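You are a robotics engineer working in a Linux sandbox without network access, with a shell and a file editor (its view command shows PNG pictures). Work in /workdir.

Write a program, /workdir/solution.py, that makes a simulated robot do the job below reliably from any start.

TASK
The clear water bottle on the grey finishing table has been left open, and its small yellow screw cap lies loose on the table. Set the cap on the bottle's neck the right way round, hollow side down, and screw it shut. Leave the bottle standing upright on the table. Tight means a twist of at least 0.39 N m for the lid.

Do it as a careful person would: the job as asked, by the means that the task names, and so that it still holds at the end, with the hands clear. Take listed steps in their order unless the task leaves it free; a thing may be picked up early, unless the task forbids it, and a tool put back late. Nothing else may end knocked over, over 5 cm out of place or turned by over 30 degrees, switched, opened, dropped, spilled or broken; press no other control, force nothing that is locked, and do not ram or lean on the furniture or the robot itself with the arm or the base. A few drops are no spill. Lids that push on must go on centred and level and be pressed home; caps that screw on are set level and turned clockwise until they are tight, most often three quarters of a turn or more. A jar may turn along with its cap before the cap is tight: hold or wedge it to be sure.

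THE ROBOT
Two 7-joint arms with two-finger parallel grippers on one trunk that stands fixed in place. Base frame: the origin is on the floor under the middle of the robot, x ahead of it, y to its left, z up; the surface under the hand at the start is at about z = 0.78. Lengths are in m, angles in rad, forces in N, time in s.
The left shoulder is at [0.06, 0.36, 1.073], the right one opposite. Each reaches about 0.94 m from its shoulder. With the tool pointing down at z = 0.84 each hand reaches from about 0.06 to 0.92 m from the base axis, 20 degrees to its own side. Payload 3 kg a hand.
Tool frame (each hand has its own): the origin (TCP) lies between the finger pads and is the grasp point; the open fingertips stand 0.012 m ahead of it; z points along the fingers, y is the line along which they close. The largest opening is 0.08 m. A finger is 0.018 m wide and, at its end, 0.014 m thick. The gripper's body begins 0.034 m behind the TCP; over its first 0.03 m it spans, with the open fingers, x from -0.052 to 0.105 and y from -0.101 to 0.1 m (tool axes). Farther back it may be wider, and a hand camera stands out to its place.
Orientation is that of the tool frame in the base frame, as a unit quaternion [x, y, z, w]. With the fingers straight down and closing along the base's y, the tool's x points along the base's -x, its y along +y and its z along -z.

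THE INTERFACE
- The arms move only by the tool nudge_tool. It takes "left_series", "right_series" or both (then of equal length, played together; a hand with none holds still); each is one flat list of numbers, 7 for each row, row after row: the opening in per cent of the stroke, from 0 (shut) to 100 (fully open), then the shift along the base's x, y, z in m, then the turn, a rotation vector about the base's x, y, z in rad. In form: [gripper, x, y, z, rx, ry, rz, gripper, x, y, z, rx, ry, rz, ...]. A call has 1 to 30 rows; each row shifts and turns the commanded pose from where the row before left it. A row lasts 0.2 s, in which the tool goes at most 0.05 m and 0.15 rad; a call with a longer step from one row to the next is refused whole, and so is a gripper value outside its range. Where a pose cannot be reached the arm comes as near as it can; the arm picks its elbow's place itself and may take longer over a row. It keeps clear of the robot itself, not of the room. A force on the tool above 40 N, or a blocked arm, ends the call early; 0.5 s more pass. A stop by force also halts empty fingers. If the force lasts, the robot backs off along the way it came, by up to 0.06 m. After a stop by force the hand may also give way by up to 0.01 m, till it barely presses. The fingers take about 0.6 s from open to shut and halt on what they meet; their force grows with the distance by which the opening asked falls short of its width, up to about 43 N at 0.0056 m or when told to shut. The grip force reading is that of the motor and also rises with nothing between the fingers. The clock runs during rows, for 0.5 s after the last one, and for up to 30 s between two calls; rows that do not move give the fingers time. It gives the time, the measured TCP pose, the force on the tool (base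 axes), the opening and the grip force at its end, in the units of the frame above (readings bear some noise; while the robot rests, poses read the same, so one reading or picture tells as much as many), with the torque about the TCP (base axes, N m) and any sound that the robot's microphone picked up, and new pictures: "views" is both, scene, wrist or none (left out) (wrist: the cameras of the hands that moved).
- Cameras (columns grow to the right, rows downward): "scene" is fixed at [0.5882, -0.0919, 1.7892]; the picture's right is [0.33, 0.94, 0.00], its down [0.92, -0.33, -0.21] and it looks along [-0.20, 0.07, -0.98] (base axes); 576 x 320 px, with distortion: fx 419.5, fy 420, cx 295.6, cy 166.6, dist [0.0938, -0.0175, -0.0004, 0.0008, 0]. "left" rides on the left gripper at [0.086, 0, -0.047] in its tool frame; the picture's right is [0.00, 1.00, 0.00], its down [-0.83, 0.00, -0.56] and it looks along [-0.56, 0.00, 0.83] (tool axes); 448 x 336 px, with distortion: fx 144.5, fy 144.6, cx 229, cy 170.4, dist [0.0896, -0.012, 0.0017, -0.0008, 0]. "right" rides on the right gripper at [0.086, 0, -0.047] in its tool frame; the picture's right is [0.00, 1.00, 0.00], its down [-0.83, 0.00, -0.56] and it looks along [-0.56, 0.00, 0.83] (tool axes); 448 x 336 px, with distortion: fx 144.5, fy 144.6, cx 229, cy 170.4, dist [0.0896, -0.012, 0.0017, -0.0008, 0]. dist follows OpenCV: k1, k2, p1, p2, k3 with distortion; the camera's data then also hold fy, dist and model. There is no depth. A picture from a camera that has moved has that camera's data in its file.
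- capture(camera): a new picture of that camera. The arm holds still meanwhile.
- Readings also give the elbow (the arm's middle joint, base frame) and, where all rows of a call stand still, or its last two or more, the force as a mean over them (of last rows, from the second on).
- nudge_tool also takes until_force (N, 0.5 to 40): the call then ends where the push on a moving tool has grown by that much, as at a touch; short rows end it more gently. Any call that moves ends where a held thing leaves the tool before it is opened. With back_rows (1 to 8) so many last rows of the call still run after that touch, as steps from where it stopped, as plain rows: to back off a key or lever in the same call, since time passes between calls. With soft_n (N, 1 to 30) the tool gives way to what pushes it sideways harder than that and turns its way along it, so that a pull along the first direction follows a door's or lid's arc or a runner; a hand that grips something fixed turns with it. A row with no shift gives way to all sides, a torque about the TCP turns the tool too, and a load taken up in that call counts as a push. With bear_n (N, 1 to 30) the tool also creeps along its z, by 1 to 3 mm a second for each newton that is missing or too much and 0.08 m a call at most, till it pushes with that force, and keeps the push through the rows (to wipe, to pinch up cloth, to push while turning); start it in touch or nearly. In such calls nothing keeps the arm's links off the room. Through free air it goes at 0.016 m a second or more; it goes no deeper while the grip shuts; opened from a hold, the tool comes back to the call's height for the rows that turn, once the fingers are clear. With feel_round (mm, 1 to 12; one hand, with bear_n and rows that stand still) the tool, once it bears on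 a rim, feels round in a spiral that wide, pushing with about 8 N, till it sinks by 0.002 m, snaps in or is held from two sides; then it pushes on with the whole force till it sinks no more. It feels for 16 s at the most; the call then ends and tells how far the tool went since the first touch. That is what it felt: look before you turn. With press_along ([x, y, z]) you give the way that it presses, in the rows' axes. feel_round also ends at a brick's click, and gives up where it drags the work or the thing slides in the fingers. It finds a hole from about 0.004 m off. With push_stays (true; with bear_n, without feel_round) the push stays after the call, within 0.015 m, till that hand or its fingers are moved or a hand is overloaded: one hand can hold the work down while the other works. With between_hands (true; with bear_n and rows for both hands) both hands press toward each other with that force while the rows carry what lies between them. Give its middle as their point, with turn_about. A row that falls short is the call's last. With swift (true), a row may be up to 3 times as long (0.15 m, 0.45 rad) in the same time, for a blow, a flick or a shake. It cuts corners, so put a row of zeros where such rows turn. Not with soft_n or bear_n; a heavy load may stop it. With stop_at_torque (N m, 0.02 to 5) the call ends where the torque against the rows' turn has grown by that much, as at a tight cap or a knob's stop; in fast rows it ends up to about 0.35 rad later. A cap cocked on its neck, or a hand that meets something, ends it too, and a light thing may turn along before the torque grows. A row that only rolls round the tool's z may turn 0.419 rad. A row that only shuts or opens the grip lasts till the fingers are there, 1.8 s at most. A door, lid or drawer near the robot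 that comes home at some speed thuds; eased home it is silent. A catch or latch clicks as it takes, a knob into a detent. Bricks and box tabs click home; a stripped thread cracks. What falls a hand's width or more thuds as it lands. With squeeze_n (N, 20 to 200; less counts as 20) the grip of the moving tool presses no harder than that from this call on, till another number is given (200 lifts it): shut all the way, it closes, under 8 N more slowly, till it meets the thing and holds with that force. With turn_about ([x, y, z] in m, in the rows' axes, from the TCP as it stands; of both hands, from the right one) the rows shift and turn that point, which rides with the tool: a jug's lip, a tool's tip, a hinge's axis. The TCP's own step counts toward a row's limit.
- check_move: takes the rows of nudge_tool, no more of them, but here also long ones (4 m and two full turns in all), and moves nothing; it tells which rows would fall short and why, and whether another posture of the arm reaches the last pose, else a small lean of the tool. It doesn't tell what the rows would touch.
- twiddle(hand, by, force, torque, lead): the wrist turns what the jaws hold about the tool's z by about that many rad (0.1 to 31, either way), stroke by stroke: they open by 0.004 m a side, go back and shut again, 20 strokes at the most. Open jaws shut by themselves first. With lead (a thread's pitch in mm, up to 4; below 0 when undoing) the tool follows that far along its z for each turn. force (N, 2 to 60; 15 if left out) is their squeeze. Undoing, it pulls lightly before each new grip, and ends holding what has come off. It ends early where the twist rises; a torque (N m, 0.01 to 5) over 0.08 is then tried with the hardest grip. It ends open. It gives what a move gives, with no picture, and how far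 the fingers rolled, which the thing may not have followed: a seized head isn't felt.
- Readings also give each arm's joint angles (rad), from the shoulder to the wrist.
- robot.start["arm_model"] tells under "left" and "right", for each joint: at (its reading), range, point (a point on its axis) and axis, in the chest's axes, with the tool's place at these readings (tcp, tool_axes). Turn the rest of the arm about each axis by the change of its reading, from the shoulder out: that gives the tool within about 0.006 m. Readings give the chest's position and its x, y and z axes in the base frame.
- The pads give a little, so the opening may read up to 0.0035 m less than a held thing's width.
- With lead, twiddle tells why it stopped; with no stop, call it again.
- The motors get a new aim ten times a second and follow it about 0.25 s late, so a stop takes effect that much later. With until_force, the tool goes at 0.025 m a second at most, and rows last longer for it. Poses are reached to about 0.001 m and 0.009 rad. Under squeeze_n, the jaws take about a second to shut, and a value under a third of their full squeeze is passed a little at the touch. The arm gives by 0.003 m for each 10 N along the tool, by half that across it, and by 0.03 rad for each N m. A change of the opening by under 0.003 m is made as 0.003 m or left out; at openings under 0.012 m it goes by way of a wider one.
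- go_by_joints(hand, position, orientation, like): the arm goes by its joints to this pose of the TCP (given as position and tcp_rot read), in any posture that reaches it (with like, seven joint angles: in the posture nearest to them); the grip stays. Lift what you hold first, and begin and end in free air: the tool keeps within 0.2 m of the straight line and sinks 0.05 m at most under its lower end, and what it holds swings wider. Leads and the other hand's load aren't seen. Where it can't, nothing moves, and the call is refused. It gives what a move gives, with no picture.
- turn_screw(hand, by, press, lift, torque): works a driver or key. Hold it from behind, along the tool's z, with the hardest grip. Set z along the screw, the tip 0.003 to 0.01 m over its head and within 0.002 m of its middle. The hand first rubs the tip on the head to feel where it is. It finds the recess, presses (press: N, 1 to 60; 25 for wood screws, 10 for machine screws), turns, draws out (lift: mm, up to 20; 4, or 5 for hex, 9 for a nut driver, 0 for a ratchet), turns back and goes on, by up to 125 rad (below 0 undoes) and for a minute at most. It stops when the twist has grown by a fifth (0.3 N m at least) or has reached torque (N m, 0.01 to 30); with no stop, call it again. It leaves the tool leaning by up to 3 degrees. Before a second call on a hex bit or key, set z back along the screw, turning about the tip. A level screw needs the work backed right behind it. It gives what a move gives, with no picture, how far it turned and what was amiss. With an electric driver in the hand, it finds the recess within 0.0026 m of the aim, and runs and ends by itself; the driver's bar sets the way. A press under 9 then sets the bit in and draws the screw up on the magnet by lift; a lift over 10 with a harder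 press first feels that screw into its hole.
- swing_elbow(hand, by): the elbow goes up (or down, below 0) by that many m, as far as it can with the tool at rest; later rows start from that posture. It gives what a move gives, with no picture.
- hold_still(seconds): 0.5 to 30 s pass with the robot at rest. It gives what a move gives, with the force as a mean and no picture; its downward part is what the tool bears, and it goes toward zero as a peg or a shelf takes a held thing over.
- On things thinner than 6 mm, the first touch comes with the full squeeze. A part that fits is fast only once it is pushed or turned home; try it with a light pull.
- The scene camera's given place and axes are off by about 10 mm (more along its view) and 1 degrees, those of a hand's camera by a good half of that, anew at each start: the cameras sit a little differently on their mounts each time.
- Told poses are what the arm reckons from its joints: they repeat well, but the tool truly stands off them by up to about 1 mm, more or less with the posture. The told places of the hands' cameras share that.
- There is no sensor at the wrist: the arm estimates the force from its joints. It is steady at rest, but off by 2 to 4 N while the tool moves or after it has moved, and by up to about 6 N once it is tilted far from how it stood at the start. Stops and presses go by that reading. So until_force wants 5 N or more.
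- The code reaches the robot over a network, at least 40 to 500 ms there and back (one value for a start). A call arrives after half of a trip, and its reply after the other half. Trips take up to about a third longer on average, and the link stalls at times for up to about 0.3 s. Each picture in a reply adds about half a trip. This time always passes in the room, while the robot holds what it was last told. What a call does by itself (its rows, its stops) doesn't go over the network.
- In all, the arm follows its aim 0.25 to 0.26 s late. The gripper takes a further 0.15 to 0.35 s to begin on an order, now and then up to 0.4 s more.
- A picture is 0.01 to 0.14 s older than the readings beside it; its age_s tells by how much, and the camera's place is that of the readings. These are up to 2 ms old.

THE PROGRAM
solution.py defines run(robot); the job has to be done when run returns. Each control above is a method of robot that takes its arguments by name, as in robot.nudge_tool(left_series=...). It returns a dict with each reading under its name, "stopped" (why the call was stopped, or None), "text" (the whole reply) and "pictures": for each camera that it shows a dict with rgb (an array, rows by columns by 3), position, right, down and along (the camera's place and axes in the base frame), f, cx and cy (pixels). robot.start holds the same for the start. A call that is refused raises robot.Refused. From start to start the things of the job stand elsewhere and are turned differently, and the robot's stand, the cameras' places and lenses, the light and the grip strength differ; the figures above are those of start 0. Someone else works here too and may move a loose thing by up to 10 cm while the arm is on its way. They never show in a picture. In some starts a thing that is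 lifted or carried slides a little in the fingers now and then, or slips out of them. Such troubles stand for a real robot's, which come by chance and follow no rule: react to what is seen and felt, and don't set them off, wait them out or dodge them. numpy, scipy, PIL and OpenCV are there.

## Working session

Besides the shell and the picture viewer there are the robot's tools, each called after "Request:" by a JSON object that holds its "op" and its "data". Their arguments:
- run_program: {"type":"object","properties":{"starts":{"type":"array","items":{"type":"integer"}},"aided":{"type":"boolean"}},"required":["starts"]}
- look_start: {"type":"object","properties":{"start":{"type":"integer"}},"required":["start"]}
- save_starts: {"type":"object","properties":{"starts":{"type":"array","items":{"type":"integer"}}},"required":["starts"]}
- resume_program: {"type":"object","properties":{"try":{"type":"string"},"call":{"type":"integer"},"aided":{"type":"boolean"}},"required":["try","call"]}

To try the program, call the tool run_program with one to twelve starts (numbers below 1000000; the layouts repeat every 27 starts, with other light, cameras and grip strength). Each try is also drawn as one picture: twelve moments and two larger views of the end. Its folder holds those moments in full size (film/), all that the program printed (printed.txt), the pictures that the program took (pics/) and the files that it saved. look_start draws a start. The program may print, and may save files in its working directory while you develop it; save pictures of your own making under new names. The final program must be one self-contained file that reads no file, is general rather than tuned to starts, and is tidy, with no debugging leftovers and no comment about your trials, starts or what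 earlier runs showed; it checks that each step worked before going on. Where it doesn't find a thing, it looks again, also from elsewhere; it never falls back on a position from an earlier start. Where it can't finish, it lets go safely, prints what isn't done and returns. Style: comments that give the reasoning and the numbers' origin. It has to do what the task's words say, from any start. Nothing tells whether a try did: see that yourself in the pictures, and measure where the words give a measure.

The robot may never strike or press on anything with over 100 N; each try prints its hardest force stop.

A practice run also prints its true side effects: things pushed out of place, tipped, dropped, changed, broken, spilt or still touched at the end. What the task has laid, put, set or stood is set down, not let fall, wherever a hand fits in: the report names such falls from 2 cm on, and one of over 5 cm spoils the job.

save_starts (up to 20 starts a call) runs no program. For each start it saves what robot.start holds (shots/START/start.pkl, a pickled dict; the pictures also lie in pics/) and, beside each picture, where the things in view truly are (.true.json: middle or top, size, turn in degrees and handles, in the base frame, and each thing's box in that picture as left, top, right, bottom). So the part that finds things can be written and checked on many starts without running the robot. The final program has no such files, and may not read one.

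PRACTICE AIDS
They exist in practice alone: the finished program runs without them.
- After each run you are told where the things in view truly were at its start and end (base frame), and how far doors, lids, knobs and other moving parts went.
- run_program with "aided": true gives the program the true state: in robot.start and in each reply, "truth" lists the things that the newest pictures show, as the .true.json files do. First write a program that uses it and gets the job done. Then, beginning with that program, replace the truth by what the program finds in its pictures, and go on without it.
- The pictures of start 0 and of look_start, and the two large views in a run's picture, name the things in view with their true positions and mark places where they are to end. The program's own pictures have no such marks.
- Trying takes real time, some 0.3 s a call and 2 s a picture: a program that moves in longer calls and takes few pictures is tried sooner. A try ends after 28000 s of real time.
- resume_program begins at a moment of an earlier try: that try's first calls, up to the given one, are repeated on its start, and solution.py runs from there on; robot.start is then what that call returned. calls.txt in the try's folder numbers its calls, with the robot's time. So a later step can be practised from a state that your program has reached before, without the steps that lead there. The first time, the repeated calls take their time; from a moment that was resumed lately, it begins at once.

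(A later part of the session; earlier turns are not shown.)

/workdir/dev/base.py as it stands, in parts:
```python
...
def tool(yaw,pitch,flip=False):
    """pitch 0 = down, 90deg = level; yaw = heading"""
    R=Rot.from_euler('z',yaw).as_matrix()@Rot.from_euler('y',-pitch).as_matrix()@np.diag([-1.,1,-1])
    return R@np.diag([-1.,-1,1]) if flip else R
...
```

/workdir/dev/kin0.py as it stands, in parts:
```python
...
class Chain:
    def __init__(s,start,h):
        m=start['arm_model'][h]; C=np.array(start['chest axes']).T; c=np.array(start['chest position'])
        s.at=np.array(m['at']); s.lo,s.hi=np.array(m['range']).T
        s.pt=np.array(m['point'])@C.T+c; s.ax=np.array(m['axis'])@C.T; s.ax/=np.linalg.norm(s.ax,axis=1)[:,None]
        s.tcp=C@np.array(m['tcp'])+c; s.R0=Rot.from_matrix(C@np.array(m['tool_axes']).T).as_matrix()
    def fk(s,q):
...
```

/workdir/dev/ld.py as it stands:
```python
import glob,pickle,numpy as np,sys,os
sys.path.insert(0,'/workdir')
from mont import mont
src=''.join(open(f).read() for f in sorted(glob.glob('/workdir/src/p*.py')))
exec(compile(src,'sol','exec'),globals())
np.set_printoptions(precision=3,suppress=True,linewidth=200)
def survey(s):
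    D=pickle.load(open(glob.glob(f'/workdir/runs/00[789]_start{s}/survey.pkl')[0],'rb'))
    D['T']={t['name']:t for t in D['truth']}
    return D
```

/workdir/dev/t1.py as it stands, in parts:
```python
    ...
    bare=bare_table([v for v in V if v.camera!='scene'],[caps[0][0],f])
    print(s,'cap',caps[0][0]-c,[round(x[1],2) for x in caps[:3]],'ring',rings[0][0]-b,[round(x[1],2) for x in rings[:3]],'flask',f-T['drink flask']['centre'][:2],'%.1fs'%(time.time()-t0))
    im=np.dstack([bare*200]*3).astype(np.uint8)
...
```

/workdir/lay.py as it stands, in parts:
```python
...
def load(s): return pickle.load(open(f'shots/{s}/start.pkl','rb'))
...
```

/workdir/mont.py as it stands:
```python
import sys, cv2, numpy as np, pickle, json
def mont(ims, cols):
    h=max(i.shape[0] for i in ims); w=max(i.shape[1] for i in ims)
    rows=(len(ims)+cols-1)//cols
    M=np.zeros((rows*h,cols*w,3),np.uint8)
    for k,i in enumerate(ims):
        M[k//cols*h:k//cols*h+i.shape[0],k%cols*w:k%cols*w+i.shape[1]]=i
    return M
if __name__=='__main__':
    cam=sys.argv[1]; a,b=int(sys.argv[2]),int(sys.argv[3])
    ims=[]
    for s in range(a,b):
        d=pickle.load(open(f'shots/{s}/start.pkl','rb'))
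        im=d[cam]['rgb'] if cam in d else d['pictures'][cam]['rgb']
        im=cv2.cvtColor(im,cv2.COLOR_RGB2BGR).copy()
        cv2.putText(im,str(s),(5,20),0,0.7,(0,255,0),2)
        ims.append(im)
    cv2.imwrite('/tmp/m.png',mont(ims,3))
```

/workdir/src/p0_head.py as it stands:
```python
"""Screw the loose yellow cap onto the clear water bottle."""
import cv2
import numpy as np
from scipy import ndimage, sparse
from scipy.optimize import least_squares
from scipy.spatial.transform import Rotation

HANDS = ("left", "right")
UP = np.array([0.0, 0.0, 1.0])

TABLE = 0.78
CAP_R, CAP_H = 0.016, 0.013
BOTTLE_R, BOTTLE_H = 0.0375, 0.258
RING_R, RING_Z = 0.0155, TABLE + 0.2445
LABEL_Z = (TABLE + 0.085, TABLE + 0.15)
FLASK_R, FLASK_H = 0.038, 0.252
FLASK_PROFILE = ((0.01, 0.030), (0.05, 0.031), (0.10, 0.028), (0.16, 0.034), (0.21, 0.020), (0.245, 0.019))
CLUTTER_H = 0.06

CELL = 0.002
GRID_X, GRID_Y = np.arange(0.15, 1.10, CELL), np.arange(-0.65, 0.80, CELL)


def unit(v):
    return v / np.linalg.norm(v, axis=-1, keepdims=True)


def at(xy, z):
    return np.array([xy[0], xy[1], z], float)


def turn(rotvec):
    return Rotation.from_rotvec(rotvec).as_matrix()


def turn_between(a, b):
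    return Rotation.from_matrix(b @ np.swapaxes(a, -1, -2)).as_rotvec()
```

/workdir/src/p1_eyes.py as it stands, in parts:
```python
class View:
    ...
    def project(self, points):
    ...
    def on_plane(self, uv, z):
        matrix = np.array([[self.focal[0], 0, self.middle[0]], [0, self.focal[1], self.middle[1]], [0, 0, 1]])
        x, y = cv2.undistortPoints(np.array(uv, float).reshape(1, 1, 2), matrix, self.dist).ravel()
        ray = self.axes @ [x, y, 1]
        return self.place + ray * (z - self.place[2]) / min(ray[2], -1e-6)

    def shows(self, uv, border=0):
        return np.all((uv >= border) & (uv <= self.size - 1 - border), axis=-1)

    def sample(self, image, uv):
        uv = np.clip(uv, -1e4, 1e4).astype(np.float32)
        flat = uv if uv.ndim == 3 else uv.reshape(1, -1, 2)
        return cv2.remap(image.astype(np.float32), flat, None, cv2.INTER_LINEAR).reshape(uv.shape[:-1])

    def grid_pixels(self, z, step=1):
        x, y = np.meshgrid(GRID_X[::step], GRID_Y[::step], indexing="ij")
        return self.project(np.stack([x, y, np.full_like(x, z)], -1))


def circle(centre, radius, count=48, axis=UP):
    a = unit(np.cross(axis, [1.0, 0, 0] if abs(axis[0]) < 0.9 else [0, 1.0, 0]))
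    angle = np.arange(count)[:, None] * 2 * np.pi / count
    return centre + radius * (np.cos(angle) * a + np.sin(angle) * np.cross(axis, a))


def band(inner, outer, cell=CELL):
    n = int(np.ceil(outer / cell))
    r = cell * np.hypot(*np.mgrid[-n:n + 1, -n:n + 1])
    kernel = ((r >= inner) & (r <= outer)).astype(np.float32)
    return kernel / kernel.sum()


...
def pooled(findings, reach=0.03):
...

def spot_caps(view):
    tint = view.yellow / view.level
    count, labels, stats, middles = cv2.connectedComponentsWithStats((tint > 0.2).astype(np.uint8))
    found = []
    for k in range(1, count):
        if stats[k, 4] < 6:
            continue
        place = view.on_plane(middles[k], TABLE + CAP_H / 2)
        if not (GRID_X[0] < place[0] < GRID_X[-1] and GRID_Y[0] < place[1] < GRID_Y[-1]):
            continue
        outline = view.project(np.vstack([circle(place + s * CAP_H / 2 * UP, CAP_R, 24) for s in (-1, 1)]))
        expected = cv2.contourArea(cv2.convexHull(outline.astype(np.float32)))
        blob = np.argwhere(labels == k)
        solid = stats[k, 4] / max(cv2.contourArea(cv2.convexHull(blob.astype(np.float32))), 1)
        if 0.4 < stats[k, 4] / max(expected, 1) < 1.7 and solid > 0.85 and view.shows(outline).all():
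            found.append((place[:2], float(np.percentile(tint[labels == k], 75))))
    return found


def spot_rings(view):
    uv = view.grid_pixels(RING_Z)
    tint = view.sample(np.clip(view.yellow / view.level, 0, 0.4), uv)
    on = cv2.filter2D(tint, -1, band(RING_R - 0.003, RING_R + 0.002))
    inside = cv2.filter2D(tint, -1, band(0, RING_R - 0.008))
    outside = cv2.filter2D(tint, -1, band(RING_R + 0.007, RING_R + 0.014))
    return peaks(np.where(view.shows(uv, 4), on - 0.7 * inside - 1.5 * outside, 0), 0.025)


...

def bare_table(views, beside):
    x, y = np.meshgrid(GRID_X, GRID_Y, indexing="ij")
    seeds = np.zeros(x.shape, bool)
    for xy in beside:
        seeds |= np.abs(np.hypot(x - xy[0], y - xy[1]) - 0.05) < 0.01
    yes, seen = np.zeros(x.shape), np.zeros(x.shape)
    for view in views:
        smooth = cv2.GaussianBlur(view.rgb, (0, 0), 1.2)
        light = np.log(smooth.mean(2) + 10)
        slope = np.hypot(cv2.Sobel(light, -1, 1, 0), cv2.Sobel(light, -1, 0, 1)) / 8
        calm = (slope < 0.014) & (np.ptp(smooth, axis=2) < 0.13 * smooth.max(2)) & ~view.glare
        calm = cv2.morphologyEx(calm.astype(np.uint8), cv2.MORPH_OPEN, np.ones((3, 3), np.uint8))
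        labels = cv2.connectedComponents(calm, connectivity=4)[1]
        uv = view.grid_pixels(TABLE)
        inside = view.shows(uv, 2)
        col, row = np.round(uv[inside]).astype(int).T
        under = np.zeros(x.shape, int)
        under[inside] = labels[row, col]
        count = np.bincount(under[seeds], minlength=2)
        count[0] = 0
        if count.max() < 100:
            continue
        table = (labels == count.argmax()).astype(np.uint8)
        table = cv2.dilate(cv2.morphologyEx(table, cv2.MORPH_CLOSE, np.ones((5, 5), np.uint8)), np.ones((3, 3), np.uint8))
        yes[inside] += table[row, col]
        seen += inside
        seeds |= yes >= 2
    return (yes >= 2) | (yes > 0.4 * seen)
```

View /tmp/m.png

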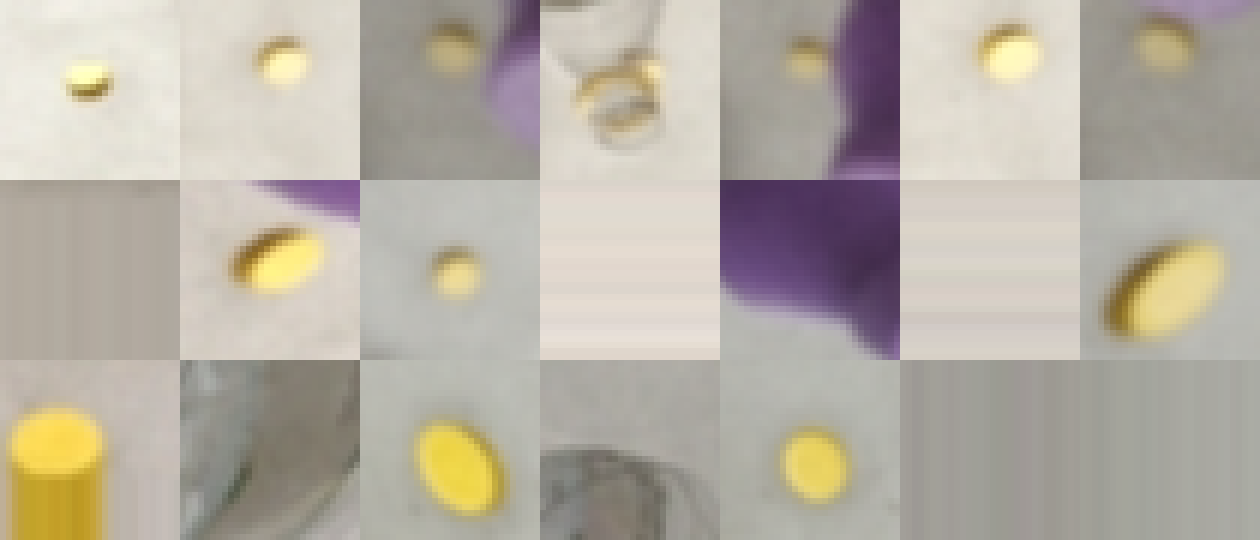

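```bash
cd /workdir/dev; cat > ../src/p2_arms.py <<'EOF'

def spin(axis, angle):
    """Rotation matrices about one axis for an array of angles."""
    k = np.cross(np.eye(3), axis)
    angle = np.asarray(angle)[..., None, None]
    return np.eye(3) + np.sin(angle) * k + (1 - np.cos(angle)) * (k @ k)


def apply(matrix, v):
    return (matrix @ v[..., None])[..., 0]


def angle_about(axis, u, v):
    return np.arctan2(np.cross(u, v) @ axis, np.sum(u * v, -1) - (u @ axis) * (v @ axis))


def two_angles(first, second, u, v, sign):
    a, b = v @ first, u @ second
    rest = np.sum(u * u, -1) - a * a - b * b
    via = a[..., None] * first + b[..., None] * second \
        + (sign * np.sqrt(np.where(rest > 0, rest, np.nan)))[..., None] * np.cross(first, second)
    return angle_about(first, via, v), angle_about(second, u, via)


def tool_axes(heading, lean, flipped=False):
    axes = turn(UP * heading) @ turn([0, -lean, 0]) @ np.diag([-1.0, 1, -1])
    return axes @ np.diag([-1.0, -1, 1]) if flipped else axes


class Arm:
    def __init__(self, hand, start):
        model = start["arm_model"][hand]
        chest, origin = np.array(start["chest axes"]).T, np.array(start["chest position"])
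        self.rest = np.array(model["at"])
        self.low, self.high = np.array(model["range"]).T
        self.points = np.array(model["point"]) @ chest.T + origin
        self.axes = unit(np.array(model["axis"]) @ chest.T)
        self.tcp = chest @ model["tcp"] + origin
        self.tool = Rotation.from_matrix(chest @ np.array(model["tool_axes"]).T).as_matrix()
        self.shoulder = self.points[0]
        self.side = 1 if hand == "left" else -1
        shoulder, upper, elbow, wrist = self.points[[0, 2, 3, 4]]
        back = self.axes[4] * np.sign(self.axes[4] @ (elbow - wrist))
        inner = -self.side * self.axes[5]
        balls = [(2, shoulder + f * (upper - shoulder), 0.07) for f in (0.4, 0.7, 1)]
        balls += [(3, elbow + s * self.axes[3], 0.062) for s in (-0.05, 0.05)]
        balls += [(4, wrist + a * back + b * inner, r) for a, b, r in (
            (0.384, 0, 0.062), (0.32, 0, 0.06), (0.26, 0, 0.058), (0.21, 0.02, 0.052), (0.16, 0.06, 0.042),
            (0.11, 0.075, 0.04), (0.06, 0.078, 0.044), (0, 0.078, 0.05))]
        balls += [(5, wrist + b * inner, 0.052) for b in (0.03, -0.005)]
        self.hand_from = len(balls) + 3
        motor = self.tcp - 0.207 * self.tool[:, 2]
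        balls += [(5, (wrist + motor) / 2, 0.052), (5, motor - 0.005 * self.tool[:, 2], 0.05),
                  (5, motor + 0.04 * self.tool[:, 2], 0.048)]
        hand_balls = [(0, 0, -0.125, 0.047), (0, 0.06, -0.125, 0.028), (0, -0.06, -0.125, 0.028),
                      (-0.033, 0, -0.066, 0.02), (0.088, 0, -0.056, 0.023), (0.062, 0, -0.085, 0.016)]
        hand_balls += [(0, y, -0.069, 0.035) for y in (-0.07, -0.035, 0, 0.035, 0.07)]
        hand_balls += [(0, y, -0.051, 0.019) for y in (-0.087, 0.087)]
        balls += [(6, self.tcp + self.tool @ b[:3], b[3]) for b in hand_balls]
        self.ball_links = np.array([b[0] for b in balls])
        self.ball_middles = np.array([b[1] for b in balls])
        self.radii = np.array([b[2] for b in balls] + [0.016, 0.016, 0.011, 0.011])

    def links(self, q):
        rotation, shift, rotations, shifts = np.eye(3), np.zeros(3), [], []
        for i in range(7):
            joint = spin(self.axes[i], q[..., i] - self.rest[i])
            shift = shift + apply(rotation, self.points[i] - joint @ self.points[i])
            rotation = rotation @ joint
            rotations.append(rotation)
            shifts.append(shift)
        return np.stack(rotations, -3), np.stack(shifts, -2)

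    def pose(self, q):
        rotations, shifts = self.links(q)
        return rotations[..., 6, :, :] @ self.tcp + shifts[..., 6, :], rotations[..., 6, :, :] @ self.tool

    def balls(self, q, opening):
        rotations, shifts = self.links(q)
        fingers = [(0, s * (opening / 2 + out), z) for out, z in ((0.012, -0.019), (0.007, 0.002)) for s in (-1, 1)]
        middles = np.vstack([self.ball_middles, self.tcp + np.array(fingers) @ self.tool.T])
        links = np.r_[self.ball_links, [6] * 4]
        return apply(rotations[..., links, :, :], middles) + shifts[..., links, :]

    def slack(self, q):
        straight = q[..., 3] - 0.55
        return np.minimum(np.minimum(q - self.low, self.high - q).min(-1), straight)

    def postures(self, positions, orientations):
        rolls = np.arange(self.low[6] + 0.15, self.high[6] - 0.15, 0.12)
        index = np.repeat(np.arange(len(positions)), len(rolls))
        q7 = np.tile(rolls, len(positions))
        shoulder, elbow, wrist = self.points[[0, 3, 4]]
        link6 = orientations[index] @ self.tool.T @ spin(self.axes[6], self.rest[6] - q7)
        span = positions[index] + link6 @ (wrist - self.tcp) - shoulder
        upper, fore = np.linalg.norm(shoulder - elbow), np.linalg.norm(wrist - elbow)
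        cosine = (upper ** 2 + fore ** 2 - np.sum(span ** 2, -1)) / (2 * upper * fore)
        index, q7, link6, span, cosine = (a[np.abs(cosine) < 1] for a in (index, q7, link6, span, cosine))
        t4 = angle_about(self.axes[3], wrist - elbow, shoulder - elbow) % (2 * np.pi) - np.arccos(cosine)
        joint4 = spin(self.axes[3], t4)
        seen_from_6 = apply(np.swapaxes(link6, 1, 2), -span)
        seen_from_4 = np.swapaxes(joint4, 1, 2) @ (shoulder - elbow) + elbow - wrist
        found = []
        for wrist_sign in (1, -1):
            t5, t6 = two_angles(self.axes[4], self.axes[5], seen_from_6, seen_from_4, wrist_sign)
            link3 = link6 @ np.swapaxes(joint4 @ spin(self.axes[4], t5) @ spin(self.axes[5], t6), 1, 2)
            for shoulder_sign in (1, -1):
                t1, t2 = two_angles(self.axes[0], self.axes[1], np.tile(self.axes[2], (len(t4), 1)),
                                    link3 @ self.axes[2], shoulder_sign)
                joint3 = np.swapaxes(spin(self.axes[0], t1) @ spin(self.axes[1], t2), 1, 2) @ link3
                t3 = angle_about(self.axes[2], self.axes[3], joint3 @ self.axes[3])
                found.append(np.stack([t1, t2, t3, t4, t5, t6, q7 - self.rest[6]], -1) + self.rest)
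        q = self.low + (np.vstack(found) - self.low) % (2 * np.pi)
        good = self.slack(q) > SLACK
        return q[good], np.tile(index, 4)[good]

    def follow(self, q, position, orientation, steps):
        start, axes = self.pose(q)
        rotvec = turn_between(axes, orientation)
        path, missed = [], np.zeros(len(q))
        for k in np.arange(1, steps + 1) / steps:
            aim, aim_axes = start + k * (position - start), turn(k * rotvec) @ axes
            for _ in range(3):
                rotations, shifts = self.links(q)
                tcp = rotations[:, 6] @ self.tcp + shifts[:, 6]
                error = np.hstack([aim - tcp, turn_between(rotations[:, 6] @ self.tool, aim_axes)])
                joint_axes = apply(rotations, self.axes)
                lever = tcp[:, None] - apply(rotations, self.points) - shifts
                jacobian = np.concatenate([np.cross(joint_axes, lever), joint_axes], -1)
                weights = np.linalg.solve(np.swapaxes(jacobian, 1, 2) @ jacobian + 1e-5 * np.eye(6), error[..., None])
                q = q + np.clip((jacobian @ weights)[..., 0], -0.4, 0.4)
            missed = np.maximum(missed, np.linalg.norm(error, axis=1))
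            path.append(q)
        return np.array(path), missed < 0.003

SLACK = 0.1
EOF
cat > t3.py <<'EOF'
from ld import *
import time
D=survey(54); st=D['reads'][0]
rng=np.random.default_rng(0)
for h in HANDS:
    A=Arm(h,st); q=rng.uniform(A.low+.3,A.high-.5,(200,7)); q[:,3]=np.maximum(q[:,3],.8); p,R=A.pose(q)
    t0=time.time(); Q,idx=A.postures(p,R); print(time.time()-t0,Q.shape)
    p2,R2=A.pose(Q); print(np.abs(p2-p[idx]).max(),np.abs(R2-R[idx]).max(), np.percentile([np.abs(Q[idx==i]-q[i]).max(1).min() if (idx==i).any() else 9 for i in range(200)],[50,90,99]))
ims=[]
sys.path.insert(0,'..')
for s in (4,8,15,22,2,23):
    d=pickle.load(open(f'../shots/{s}/start.pkl','rb')); v=View('scene',d['pictures']['scene'])
    im=cv2.resize(d['pictures']['scene']['rgb'][...,::-1],None,fx=1.5,fy=1.5)
    for h in HANDS:
        A=Arm(h,d); B=A.balls(np.array(d[h+'_joint angles']),0.08)
        for c,r in zip(B,A.radii):
            z=(c-v.place)@v.axes[:,2]
            if z>0.1:
                P=v.project(circle(c,r,32,unit(c-v.place)))*1.5
                if np.abs(P).max()<3000: cv2.polylines(im,[P.astype(np.int32)],True,(0,0,255) if h=='left' else (0,200,0),1)
    ims.append(im)
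cv2.imwrite('/tmp/m.png',mont(ims,2))
EOF
python3 t3.py
```

```text
0.028311491012573242 (5950, 7)
7.972919228699249e-05 4.9682480351975755e-14 [0.107 0.527 1.065]
0.024694442749023438 (5880, 7)
9.296458736429702e-05 1.0380585280245214e-14 [0.083 0.364 0.748]
```

View /tmp/m.png

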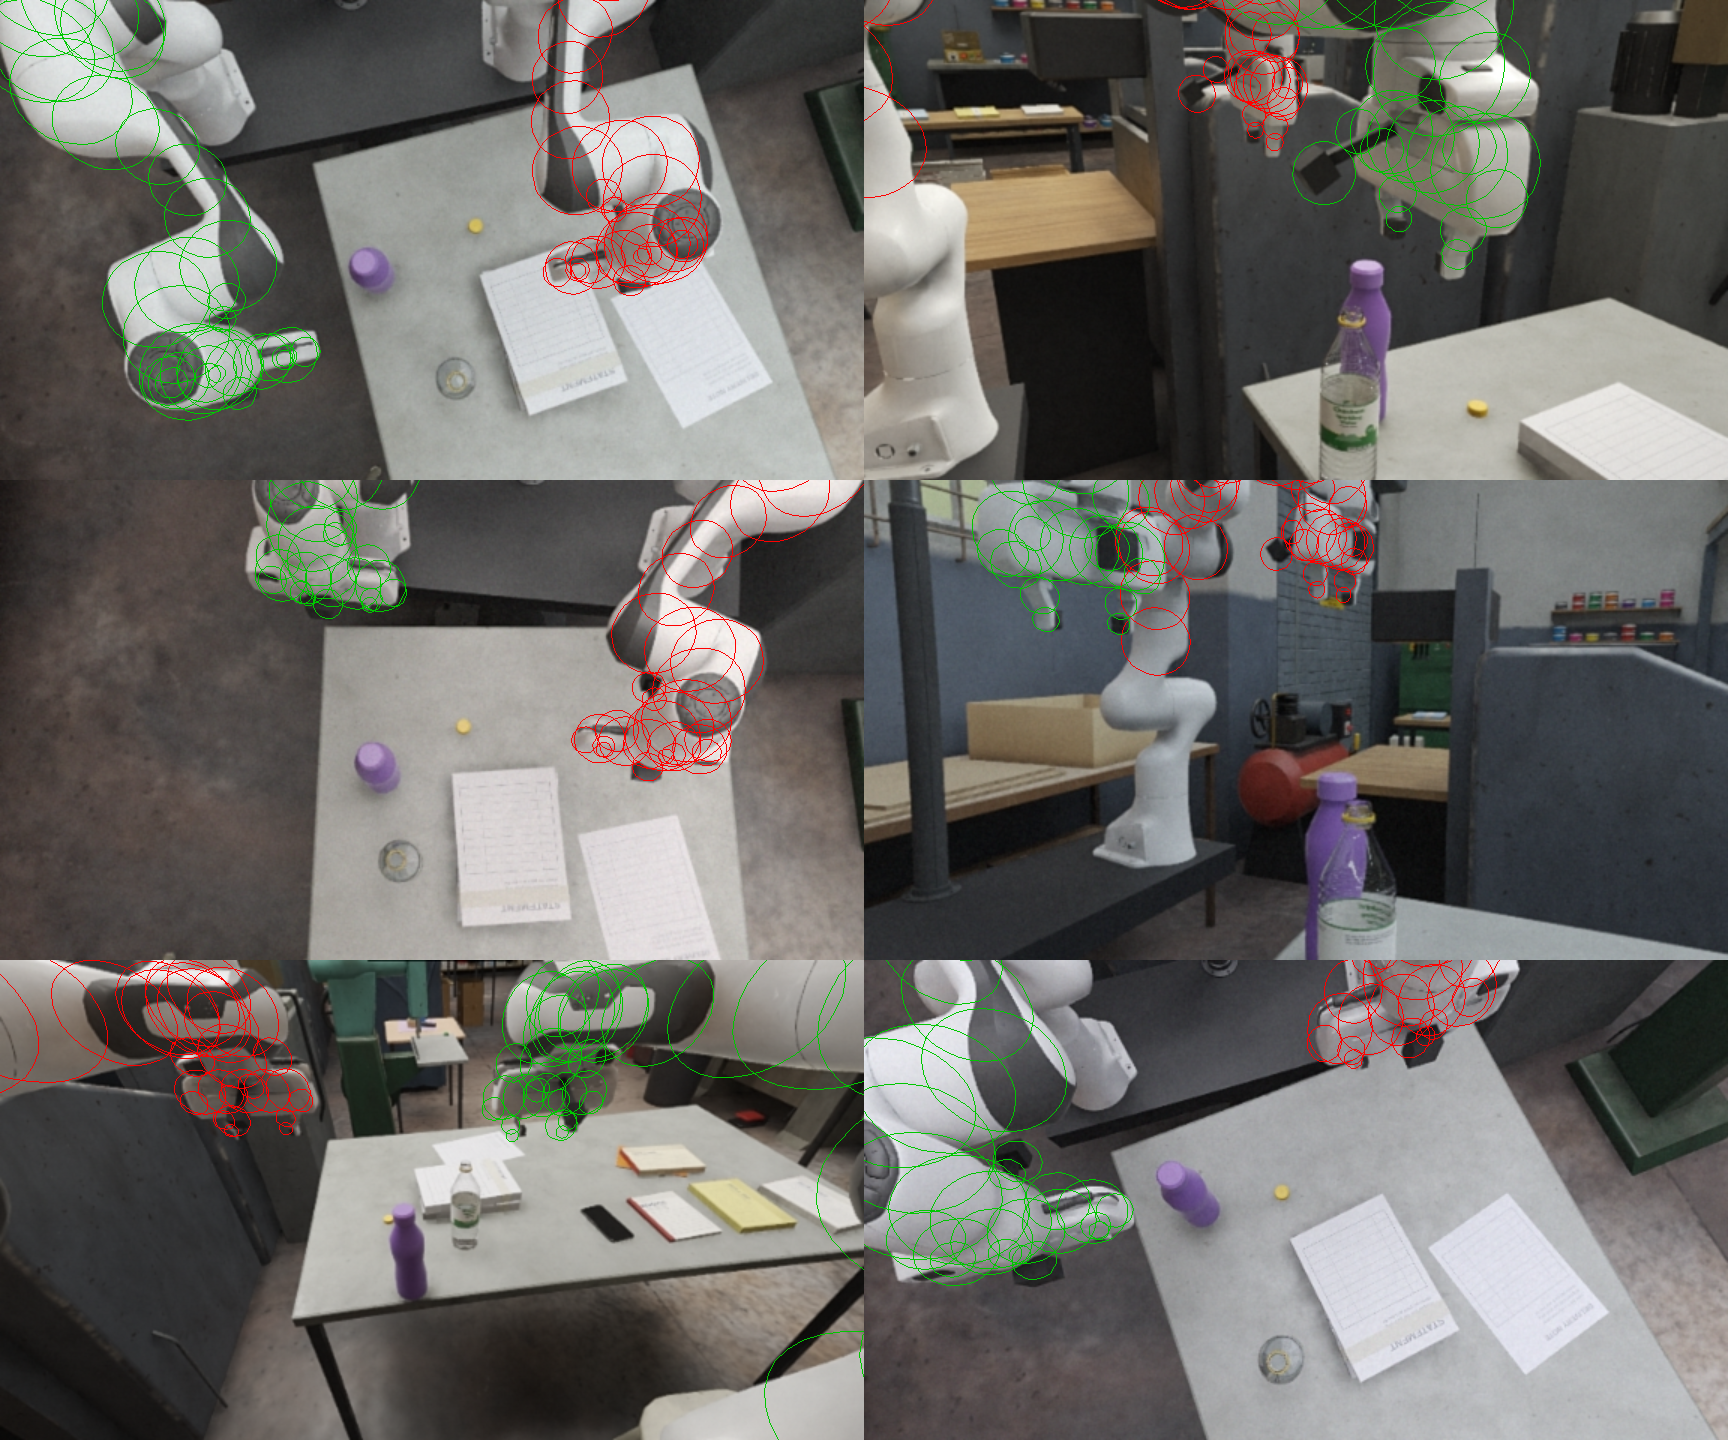

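```bash
cd /workdir/dev; cat > t4.py <<'EOF'
from ld import *
ims=[]
xs=np.arange(-0.5,1.6,0.005); ys=np.arange(-1.3,1.5,0.005)
X,Y=np.meshgrid(xs,ys,indexing='ij')
for s,k in [(61,4),(62,4),(67,2),(60,4),(54,4),(80,3)]:
    D=survey(s); p=D['views'][k]; v=View(p['cam'],p)
    uv=v.project(np.stack([X,Y,0*X],-1)).astype(np.float32)
    im=cv2.remap((255*(p['rgb'][...,::-1]/255.)**0.55).astype(np.uint8),uv,None,cv2.INTER_LINEAR)
    for g in np.arange(-1,1.6,0.5):
        cv2.line(im,(int((g+1.3)/.005),0),(int((g+1.3)/.005),999),(0,255,0) if g else (0,0,255),1); cv2.line(im,(0,int((g+.5)/.005)),(999,int((g+.5)/.005)),(0,255,0) if g else (0,0,255),1)
    cv2.circle(im,(int((v.place[1]+1.3)/.005),int((v.place[0]+.5)/.005)),4,(255,0,0),-1)
    cv2.putText(im,str(s%27),(5,30),0,1,(0,255,255),2); ims.append(im)
cv2.imwrite('/tmp/m.png',mont(ims,3))
EOF
python3 t4.py
```

```text
(no output)
```

View /tmp/m.png

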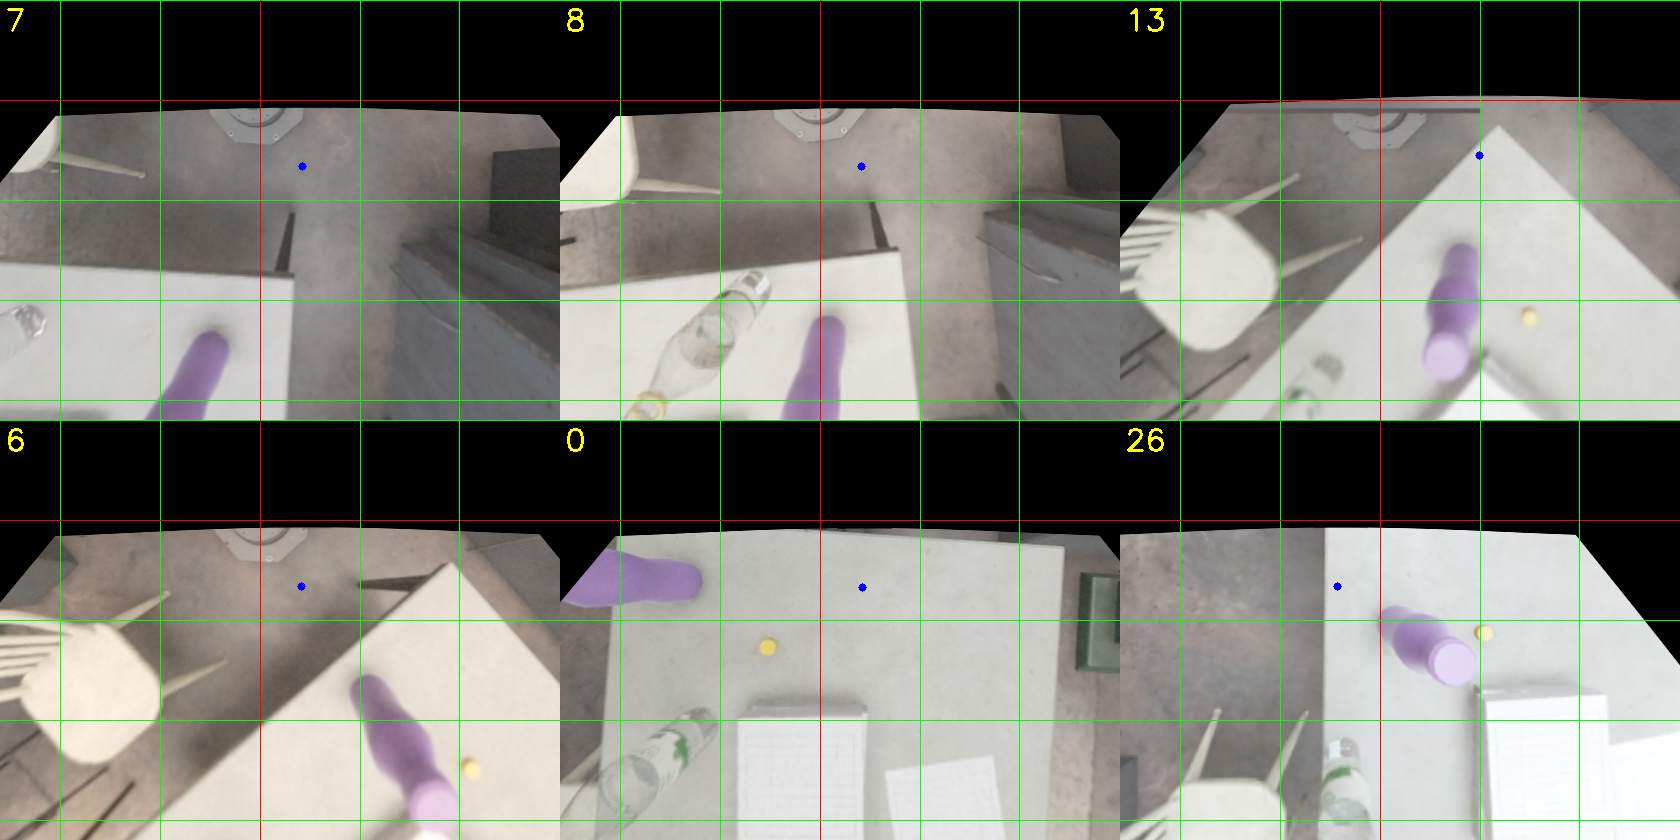

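```bash
cd /workdir/dev; python3 - <<'EOF'
import re
p='../src/p1_eyes.py'; s=open(p).read()
a=s.index('def spot_caps'); b=s.index('def spot_rings')
s=s[:a]+'''def spot_caps(view):
    tint, found = view.yellow / view.level, []
    for least in (0.3, 0.19, 0.11):
        count, labels, stats, middles = cv2.connectedComponentsWithStats((tint > least).astype(np.uint8))
        for k in 1 + np.flatnonzero(stats[1:, 4] >= 6):
            place = view.on_plane(middles[k], TABLE + CAP_H / 2)
            if not (GRID_X[0] < place[0] < GRID_X[-1] and GRID_Y[0] < place[1] < GRID_Y[-1]) \\
                    or any(np.linalg.norm(place[:2] - xy) < 0.02 for xy, _ in found):
                continue
            outline = view.project(rims(place))
            expected = cv2.contourArea(cv2.convexHull(outline.astype(np.float32)))
            hull = cv2.convexHull(np.argwhere(labels == k).astype(np.float32))
            if 0.6 < stats[k, 4] / max(expected, 1) < 1.8 and stats[k, 4] > 0.85 * cv2.contourArea(hull) \\
                    and view.shows(outline).all():
                around = view.sample(tint, view.project(circle(at(place, TABLE), 2.2 * CAP_R)))
                contrast = np.percentile(tint[labels == k], 75) - 2 * np.median(np.abs(around))
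                if contrast > 0.1:
                    found.append((place[:2], float(contrast)))
    return found


'''+s[b:]
s=s.replace('''def band(inner''','''def rims(middle, axis=UP, count=48):
    return np.vstack([circle(middle + s * CAP_H / 2 * axis, CAP_R, count, axis) for s in (-1, 1)])


def band(inner''')
a=s.index('def bare_table')
s=s[:a]+'''def bare_table(views, things):
    x, y = np.meshgrid(GRID_X, GRID_Y, indexing="ij")
    seeds = np.zeros(x.shape, bool)
    for xy in things.values():
        seeds |= np.abs(np.hypot(x - xy[0], y - xy[1]) - 0.055) < 0.01
    yes, seen = np.zeros(x.shape), np.zeros(x.shape)
    for view in views:
        smooth = cv2.GaussianBlur(view.rgb, (0, 0), 1.2)
        light = np.log(smooth.mean(2) + 10)
        slope = np.hypot(cv2.Sobel(light, -1, 1, 0), cv2.Sobel(light, -1, 0, 1)) / 8
        calm = (slope < 0.014) & (np.ptp(smooth, axis=2) < 0.13 * smooth.max(2)) & ~view.glare
        hidden = view.purple.astype(np.uint8)
        for radius, top in SHAPES["bottle"] if "bottle" in things else ():
            ends = np.vstack([circle(at(things["bottle"], z), radius + 0.004) for z in (TABLE, top)])
            cv2.fillConvexPoly(hidden, cv2.convexHull(view.project(ends).astype(np.int32)), 1)
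        hidden[int(view.middle[1] + 0.33 * view.focal[1]):] = 1
        hidden = cv2.dilate(hidden, np.ones((9, 9), np.uint8))
        calm = cv2.morphologyEx(calm.astype(np.uint8), cv2.MORPH_OPEN, np.ones((3, 3), np.uint8))
        labels = cv2.connectedComponents(calm, connectivity=4)[1]
        uv = view.grid_pixels(TABLE)
        inside = view.shows(uv, 2) & (view.sample(hidden, uv) == 0)
        col, row = np.round(uv[inside]).astype(int).T
        count = np.bincount(labels[row, col][seeds[inside]], minlength=2)
        count[0] = 0
        if count.max() < 100:
            continue
        table = cv2.morphologyEx((labels == count.argmax()).astype(np.uint8), cv2.MORPH_CLOSE, np.ones((5, 5), np.uint8))
        yes[inside] += cv2.dilate(table, np.ones((3, 3), np.uint8))[row, col]
        seen += inside
        seeds |= yes >= 2
    bare = (yes >= 2) | (yes > 0.4 * seen)
    outline = np.zeros(x.shape, np.uint8)
    if bare.any():
        cv2.fillConvexPoly(outline, cv2.convexHull(np.argwhere(bare)[:, ::-1].astype(np.int32)), 1)
    for name, xy in things.items():
        bare |= (np.hypot(x - xy[0], y - xy[1]) < SHAPES[name][0][0] + 0.025) & (outline > 0)
    specks, _ = ndimage.label(~bare)
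    return bare | (np.bincount(specks.ravel())[specks] < 0.04 ** 2 / CELL ** 2), outline > 0

'''
open(p,'w').write(s)
p='../src/p0_head.py'; s=open(p).read()
s=s.replace('CLUTTER_H = 0.06\n','''CLUTTER_H = 0.06
SHAPES = {"bottle": ((BOTTLE_R, TABLE + 0.195), (0.028, TABLE + 0.222), (0.018, TABLE + 0.265)),
          "flask": ((FLASK_R + 0.002, TABLE + 0.19), (0.033, TABLE + 0.212), (0.025, TABLE + FLASK_H)),
          "cap": ((CAP_R, TABLE + CAP_H),)}
''')
open(p,'w').write(s)
p='../src/p2_arms.py'; s=open(p).read()
s=s.replace("(0.11, 0.075, 0.04), (0.06, 0.078, 0.044), (0, 0.078, 0.05))]","(0.11, 0.075, 0.04), (0.06, 0.078, 0.044), (0, 0.078, 0.05), (0.14, 0.02, 0.035))]")
s=s.replace("for b in (0.03, -0.005)]","for b in (0.03, -0.015)]")
open(p,'w').write(s)
EOF
cat > ../src/p3_plan.py <<'EOF'

class Room:
    def __init__(self, bare, table, things):
        self.things = things
        self.to_clutter = CELL * ndimage.distance_transform_edt(bare | ~table)
        self.to_edge = CELL * ndimage.distance_transform_edt(table)
        self.to_table = CELL * ndimage.distance_transform_edt(~table)

    def but(self, **things):
        other = copy.copy(self)
        other.things = {name: xy for name, xy in {**self.things, **things}.items() if xy is not None}
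        return other

    @staticmethod
    def look_up(grid, xy):
        i = np.clip(np.round((xy[..., 0] - GRID_X[0]) / CELL), 0, len(GRID_X) - 1).astype(int)
        j = np.clip(np.round((xy[..., 1] - GRID_Y[0]) / CELL), 0, len(GRID_Y) - 1).astype(int)
        return grid[i, j]

    def floor_space(self, xy, but=None):
        space = self.look_up(self.to_clutter, xy)
        for name, place in self.things.items():
            if name != but:
                space = np.minimum(space, np.linalg.norm(xy - place, axis=-1) - SHAPES[name][0][0])
        return space

    def clearance(self, arm, q, opening, handling=None, other=None):
        middles, radii = arm.balls(q, opening), arm.radii
        xy, z = middles[..., :2], middles[..., 2]
        gap = np.hypot(self.look_up(self.to_clutter, xy), np.maximum(z - TABLE - CLUTTER_H, 0)) - radii + 0.014
        gap[..., :-4] = np.minimum(gap, z - radii - TABLE + 0.016)[..., :-4]
        for name, place in self.things.items():
            part = slice(0, arm.hand_from if name == handling else None)
            for radius, top in SHAPES[name]:
                aside = np.maximum(np.linalg.norm(xy - place, axis=-1) - radius, 0)
                gap[..., part] = np.minimum(gap, np.hypot(aside, np.maximum(z - top, 0)) - radii)[..., part]
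        known = np.maximum(0.3 - self.look_up(self.to_table, xy), 0.5 - np.linalg.norm(xy - arm.shoulder[:2], axis=-1))
        gap = np.minimum(gap, np.minimum(known, xy[..., 0] + 0.17)).min(-1)
        own = np.linalg.norm(middles[..., arm.hand_from:, None, :] - middles[..., None, :9, :], axis=-1)
        gap = np.minimum(gap, (own - radii[arm.hand_from:, None] - radii[:9]).min((-1, -2)))
        if other is not None:
            squares = np.sum(middles ** 2, -1)[..., None] + np.sum(other[0] ** 2, -1) - 2 * middles @ other[0].T
            gap = np.minimum(gap, (np.sqrt(np.maximum(squares, 0)) - radii[:, None] - other[1]).min((-1, -2)) - 0.005)
        return gap


Plan = collections.namedtuple("Plan", "cost clearance axes places postures")


def worry(clearance):
    return 2 * np.clip((ROOMY - clearance) / (ROOMY - CLEAR), 0, None) ** 2


def plan_path(room, arm, options, opening, handling=None, other=None, tries=40):
    """options: (cost, axes, places)"""
    if not options:
        return None
    costs, axes, places = (np.array(column) for column in zip(*options))
    q, index = arm.postures(places[:, 0], axes)
    if not len(q):
        return None
    clear = room.clearance(arm, q, opening, handling, other)
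    strain = 0.06 * np.linalg.norm((q - arm.rest) * [1, 1, 1, 0.3, 1, 0.3, 0.3], axis=1) \
        + 3 * np.clip(0.35 - arm.slack(q), 0, None)
    cost = costs[index] + strain
    order = [k for k in np.argsort(cost + worry(clear)) if clear[k] > CLEAR]
    for first in range(0, min(len(order), 5 * tries), tries):
        pick = np.array(order[first:first + tries])
        path, least, good = [q[pick]], clear[pick], np.ones(len(pick), bool)
        for leg in range(1, places.shape[1]):
            length = np.linalg.norm(places[index[pick], leg] - places[index[pick], leg - 1], axis=1).max()
            steps, reached = arm.follow(path[-1], places[index[pick], leg], axes[index[pick]], int(length / 0.025) + 1)
            good &= reached & (arm.slack(steps).min(0) > SLACK)
            least = np.minimum(least, room.clearance(arm, steps, opening, handling, other).min(0))
            path.append(steps[-1])
        total = np.where(good & (least > CLEAR), cost[pick] + worry(least), np.inf)
        k = total.argmin()
        if np.isfinite(total[k]):
            return Plan(total[k], least[k], axes[index[pick[k]]], places[index[pick[k]]], np.array(path)[:, k])
    return None


def bearing(arm, xy):
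    return np.arctan2(xy[1] - arm.shoulder[1], xy[0] - arm.shoulder[0])


def ways_up(arm, place):
    inward = unit(at(arm.shoulder - place, 0))
    return [(0.3 * back, [place, place + 0.045 * UP, at(place + back * inward, TRAVEL_Z)]) for back in (0, 0.07)]


def cap_grip_height(lean):
    return TABLE + 0.0022 + 0.012 * np.cos(lean) + 0.007 * abs(np.sin(lean))


def plan_cap_pick(room, arm, xy, leans, other=None):
    options = []
    for lean in leans:
        for heading in np.arange(24) * np.pi / 12:
            for extra, places in ways_up(arm, at(xy, cap_grip_height(lean))):
                options.append((extra + 2 * lean ** 2, tool_axes(heading, abs(lean), lean > 0), places))
    return plan_path(room, arm, options, CAP_OPEN, "cap", other)


def plan_hover(room, arm, xy):
    options = [(0, tool_axes(bearing(arm, xy) + swing, 0), [at(xy, TABLE + BOTTLE_H), at(xy, HOVER_Z)])
               for swing in (-0.4, 0, 0.4)]
    return plan_path(room, arm, options, CAP_OPEN, "bottle")


def plan_hold(room, arm, xy, other):
    options = []
    for heading in bearing(arm, xy) + np.radians(np.arange(-110, 111, 10)):
        ahead = np.array([np.cos(heading), np.sin(heading), 0])
        for flipped, z in ((False, TABLE + 0.16), (True, TABLE + 0.125)):
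            grip = at(xy, z) - 0.0075 * ahead
            options.append((0.2 * flipped, tool_axes(heading, np.pi / 2, flipped),
                            [grip, grip - 0.065 * ahead, at(grip - 0.1 * ahead, TRAVEL_Z + 0.04)]))
    return plan_path(room, arm, options, 0.08, "bottle", other)

import collections, copy
CLEAR, ROOMY = 0.02, 0.05
TRAVEL_Z, HOVER_Z, CAP_OPEN = TABLE + 0.32, TABLE + 0.30, 0.056
EOF
cat > t5.py <<'EOF'
from ld import *
import time
out={}
ims=[]
for s in range(54,81):
    D=survey(s); V=[View(p['cam'],p) for p in D['views']]; T=D['T']
    caps=pooled(sum([spot_caps(v) for v in V],[]))
    th=dict(bottle=np.array(T['water bottle']['centre'][:2]),flask=np.array(T['drink flask']['centre'][:2]),cap=np.array(T['lid']['centre'][:2]) if 'lid' in T else caps[0][0])
    bare,table=bare_table([v for v in V if v.camera!='scene'],th)
    out[s%27]=dict(th=th,bare=bare,table=table,start=D['reads'][0])
    im=np.dstack([bare*140+table*60]*3).astype(np.uint8)
    px=lambda p:(int((p[1]-GRID_Y[0])/CELL),int((p[0]-GRID_X[0])/CELL))
    for n,c in (('bottle',(255,0,0)),('flask',(255,0,255)),('cap',(0,200,255))): cv2.circle(im,px(th[n]),int(SHAPES[n][0][0]/CELL),c,3)
    cv2.putText(im,str(s%27),(5,50),0,2,(0,255,0),3)
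    ims.append(cv2.resize(im,None,fx=.36,fy=.36,interpolation=cv2.INTER_AREA))
    print(s%27,[round(c[1],2) for c in caps[:3]],end='; ')
cv2.imwrite('/tmp/m.png',mont(ims,6))
pickle.dump(out,open('rooms.pkl','wb'))
EOF
python3 t5.py; cat > t6.py <<'EOF'
from ld import *
import time
RM=pickle.load(open('rooms.pkl','rb'))
def f(p): 
    if p is None: return '   -        '
    z=p.axes[:,2]; return '%4.0fmm l%2.0f c%.1f'%(p.clearance*1e3,np.degrees(np.arccos(np.clip(-z[2],-1,1))),p.cost)
for s,d in RM.items():
    room=Room(d['bare'],d['table'],d['th']); A={h:Arm(h,d['start']) for h in HANDS}; th=d['th']; t0=time.time()
    line='%2d '%s
    for h in HANDS:
        line+=f'|{h[0]} v '+f(plan_cap_pick(room,A[h],th['cap'],[0]))+' t '+f(plan_cap_pick(room,A[h],th['cap'],np.radians([-15,15,25,35,45])))
    for c,hh in (HANDS,HANDS[::-1]):
        hv=plan_hover(room,A[c],th['bottle'])
        oth=None if hv is None else (A[c].balls(hv.postures[0],CAP_OPEN),A[c].radii)
        line+=f' |cap{c[0]} '+('ok' if hv else '--')+' hold '+f(plan_hold(room,A[hh],th['bottle'],oth))
    print(line,'%.1fs'%(time.time()-t0))
EOF
python3 t6.py
```

```text
Traceback (most recent call last):
  File "/workdir/dev/t5.py", line 1, in <module>
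    from ld import *
  File "/workdir/dev/ld.py", line 5, in <module>
    exec(compile(src,'sol','exec'),globals())
    ~~~~^^^^^^^^^^^^^^^^^^^^^^^^^^^^^^^^^^^^^
  File "sol", line 401, in <module>
NameError: name 'collections' is not defined. Did you forget to import 'collections'?
Traceback (most recent call last):
  File "/workdir/dev/t6.py", line 1, in <module>
    from ld import *
  File "/workdir/dev/ld.py", line 5, in <module>
    exec(compile(src,'sol','exec'),globals())
    ~~~~^^^^^^^^^^^^^^^^^^^^^^^^^^^^^^^^^^^^^
  File "sol", line 401, in <module>
NameError: name 'collections' is not defined. Did you forget to import 'collections'?
```

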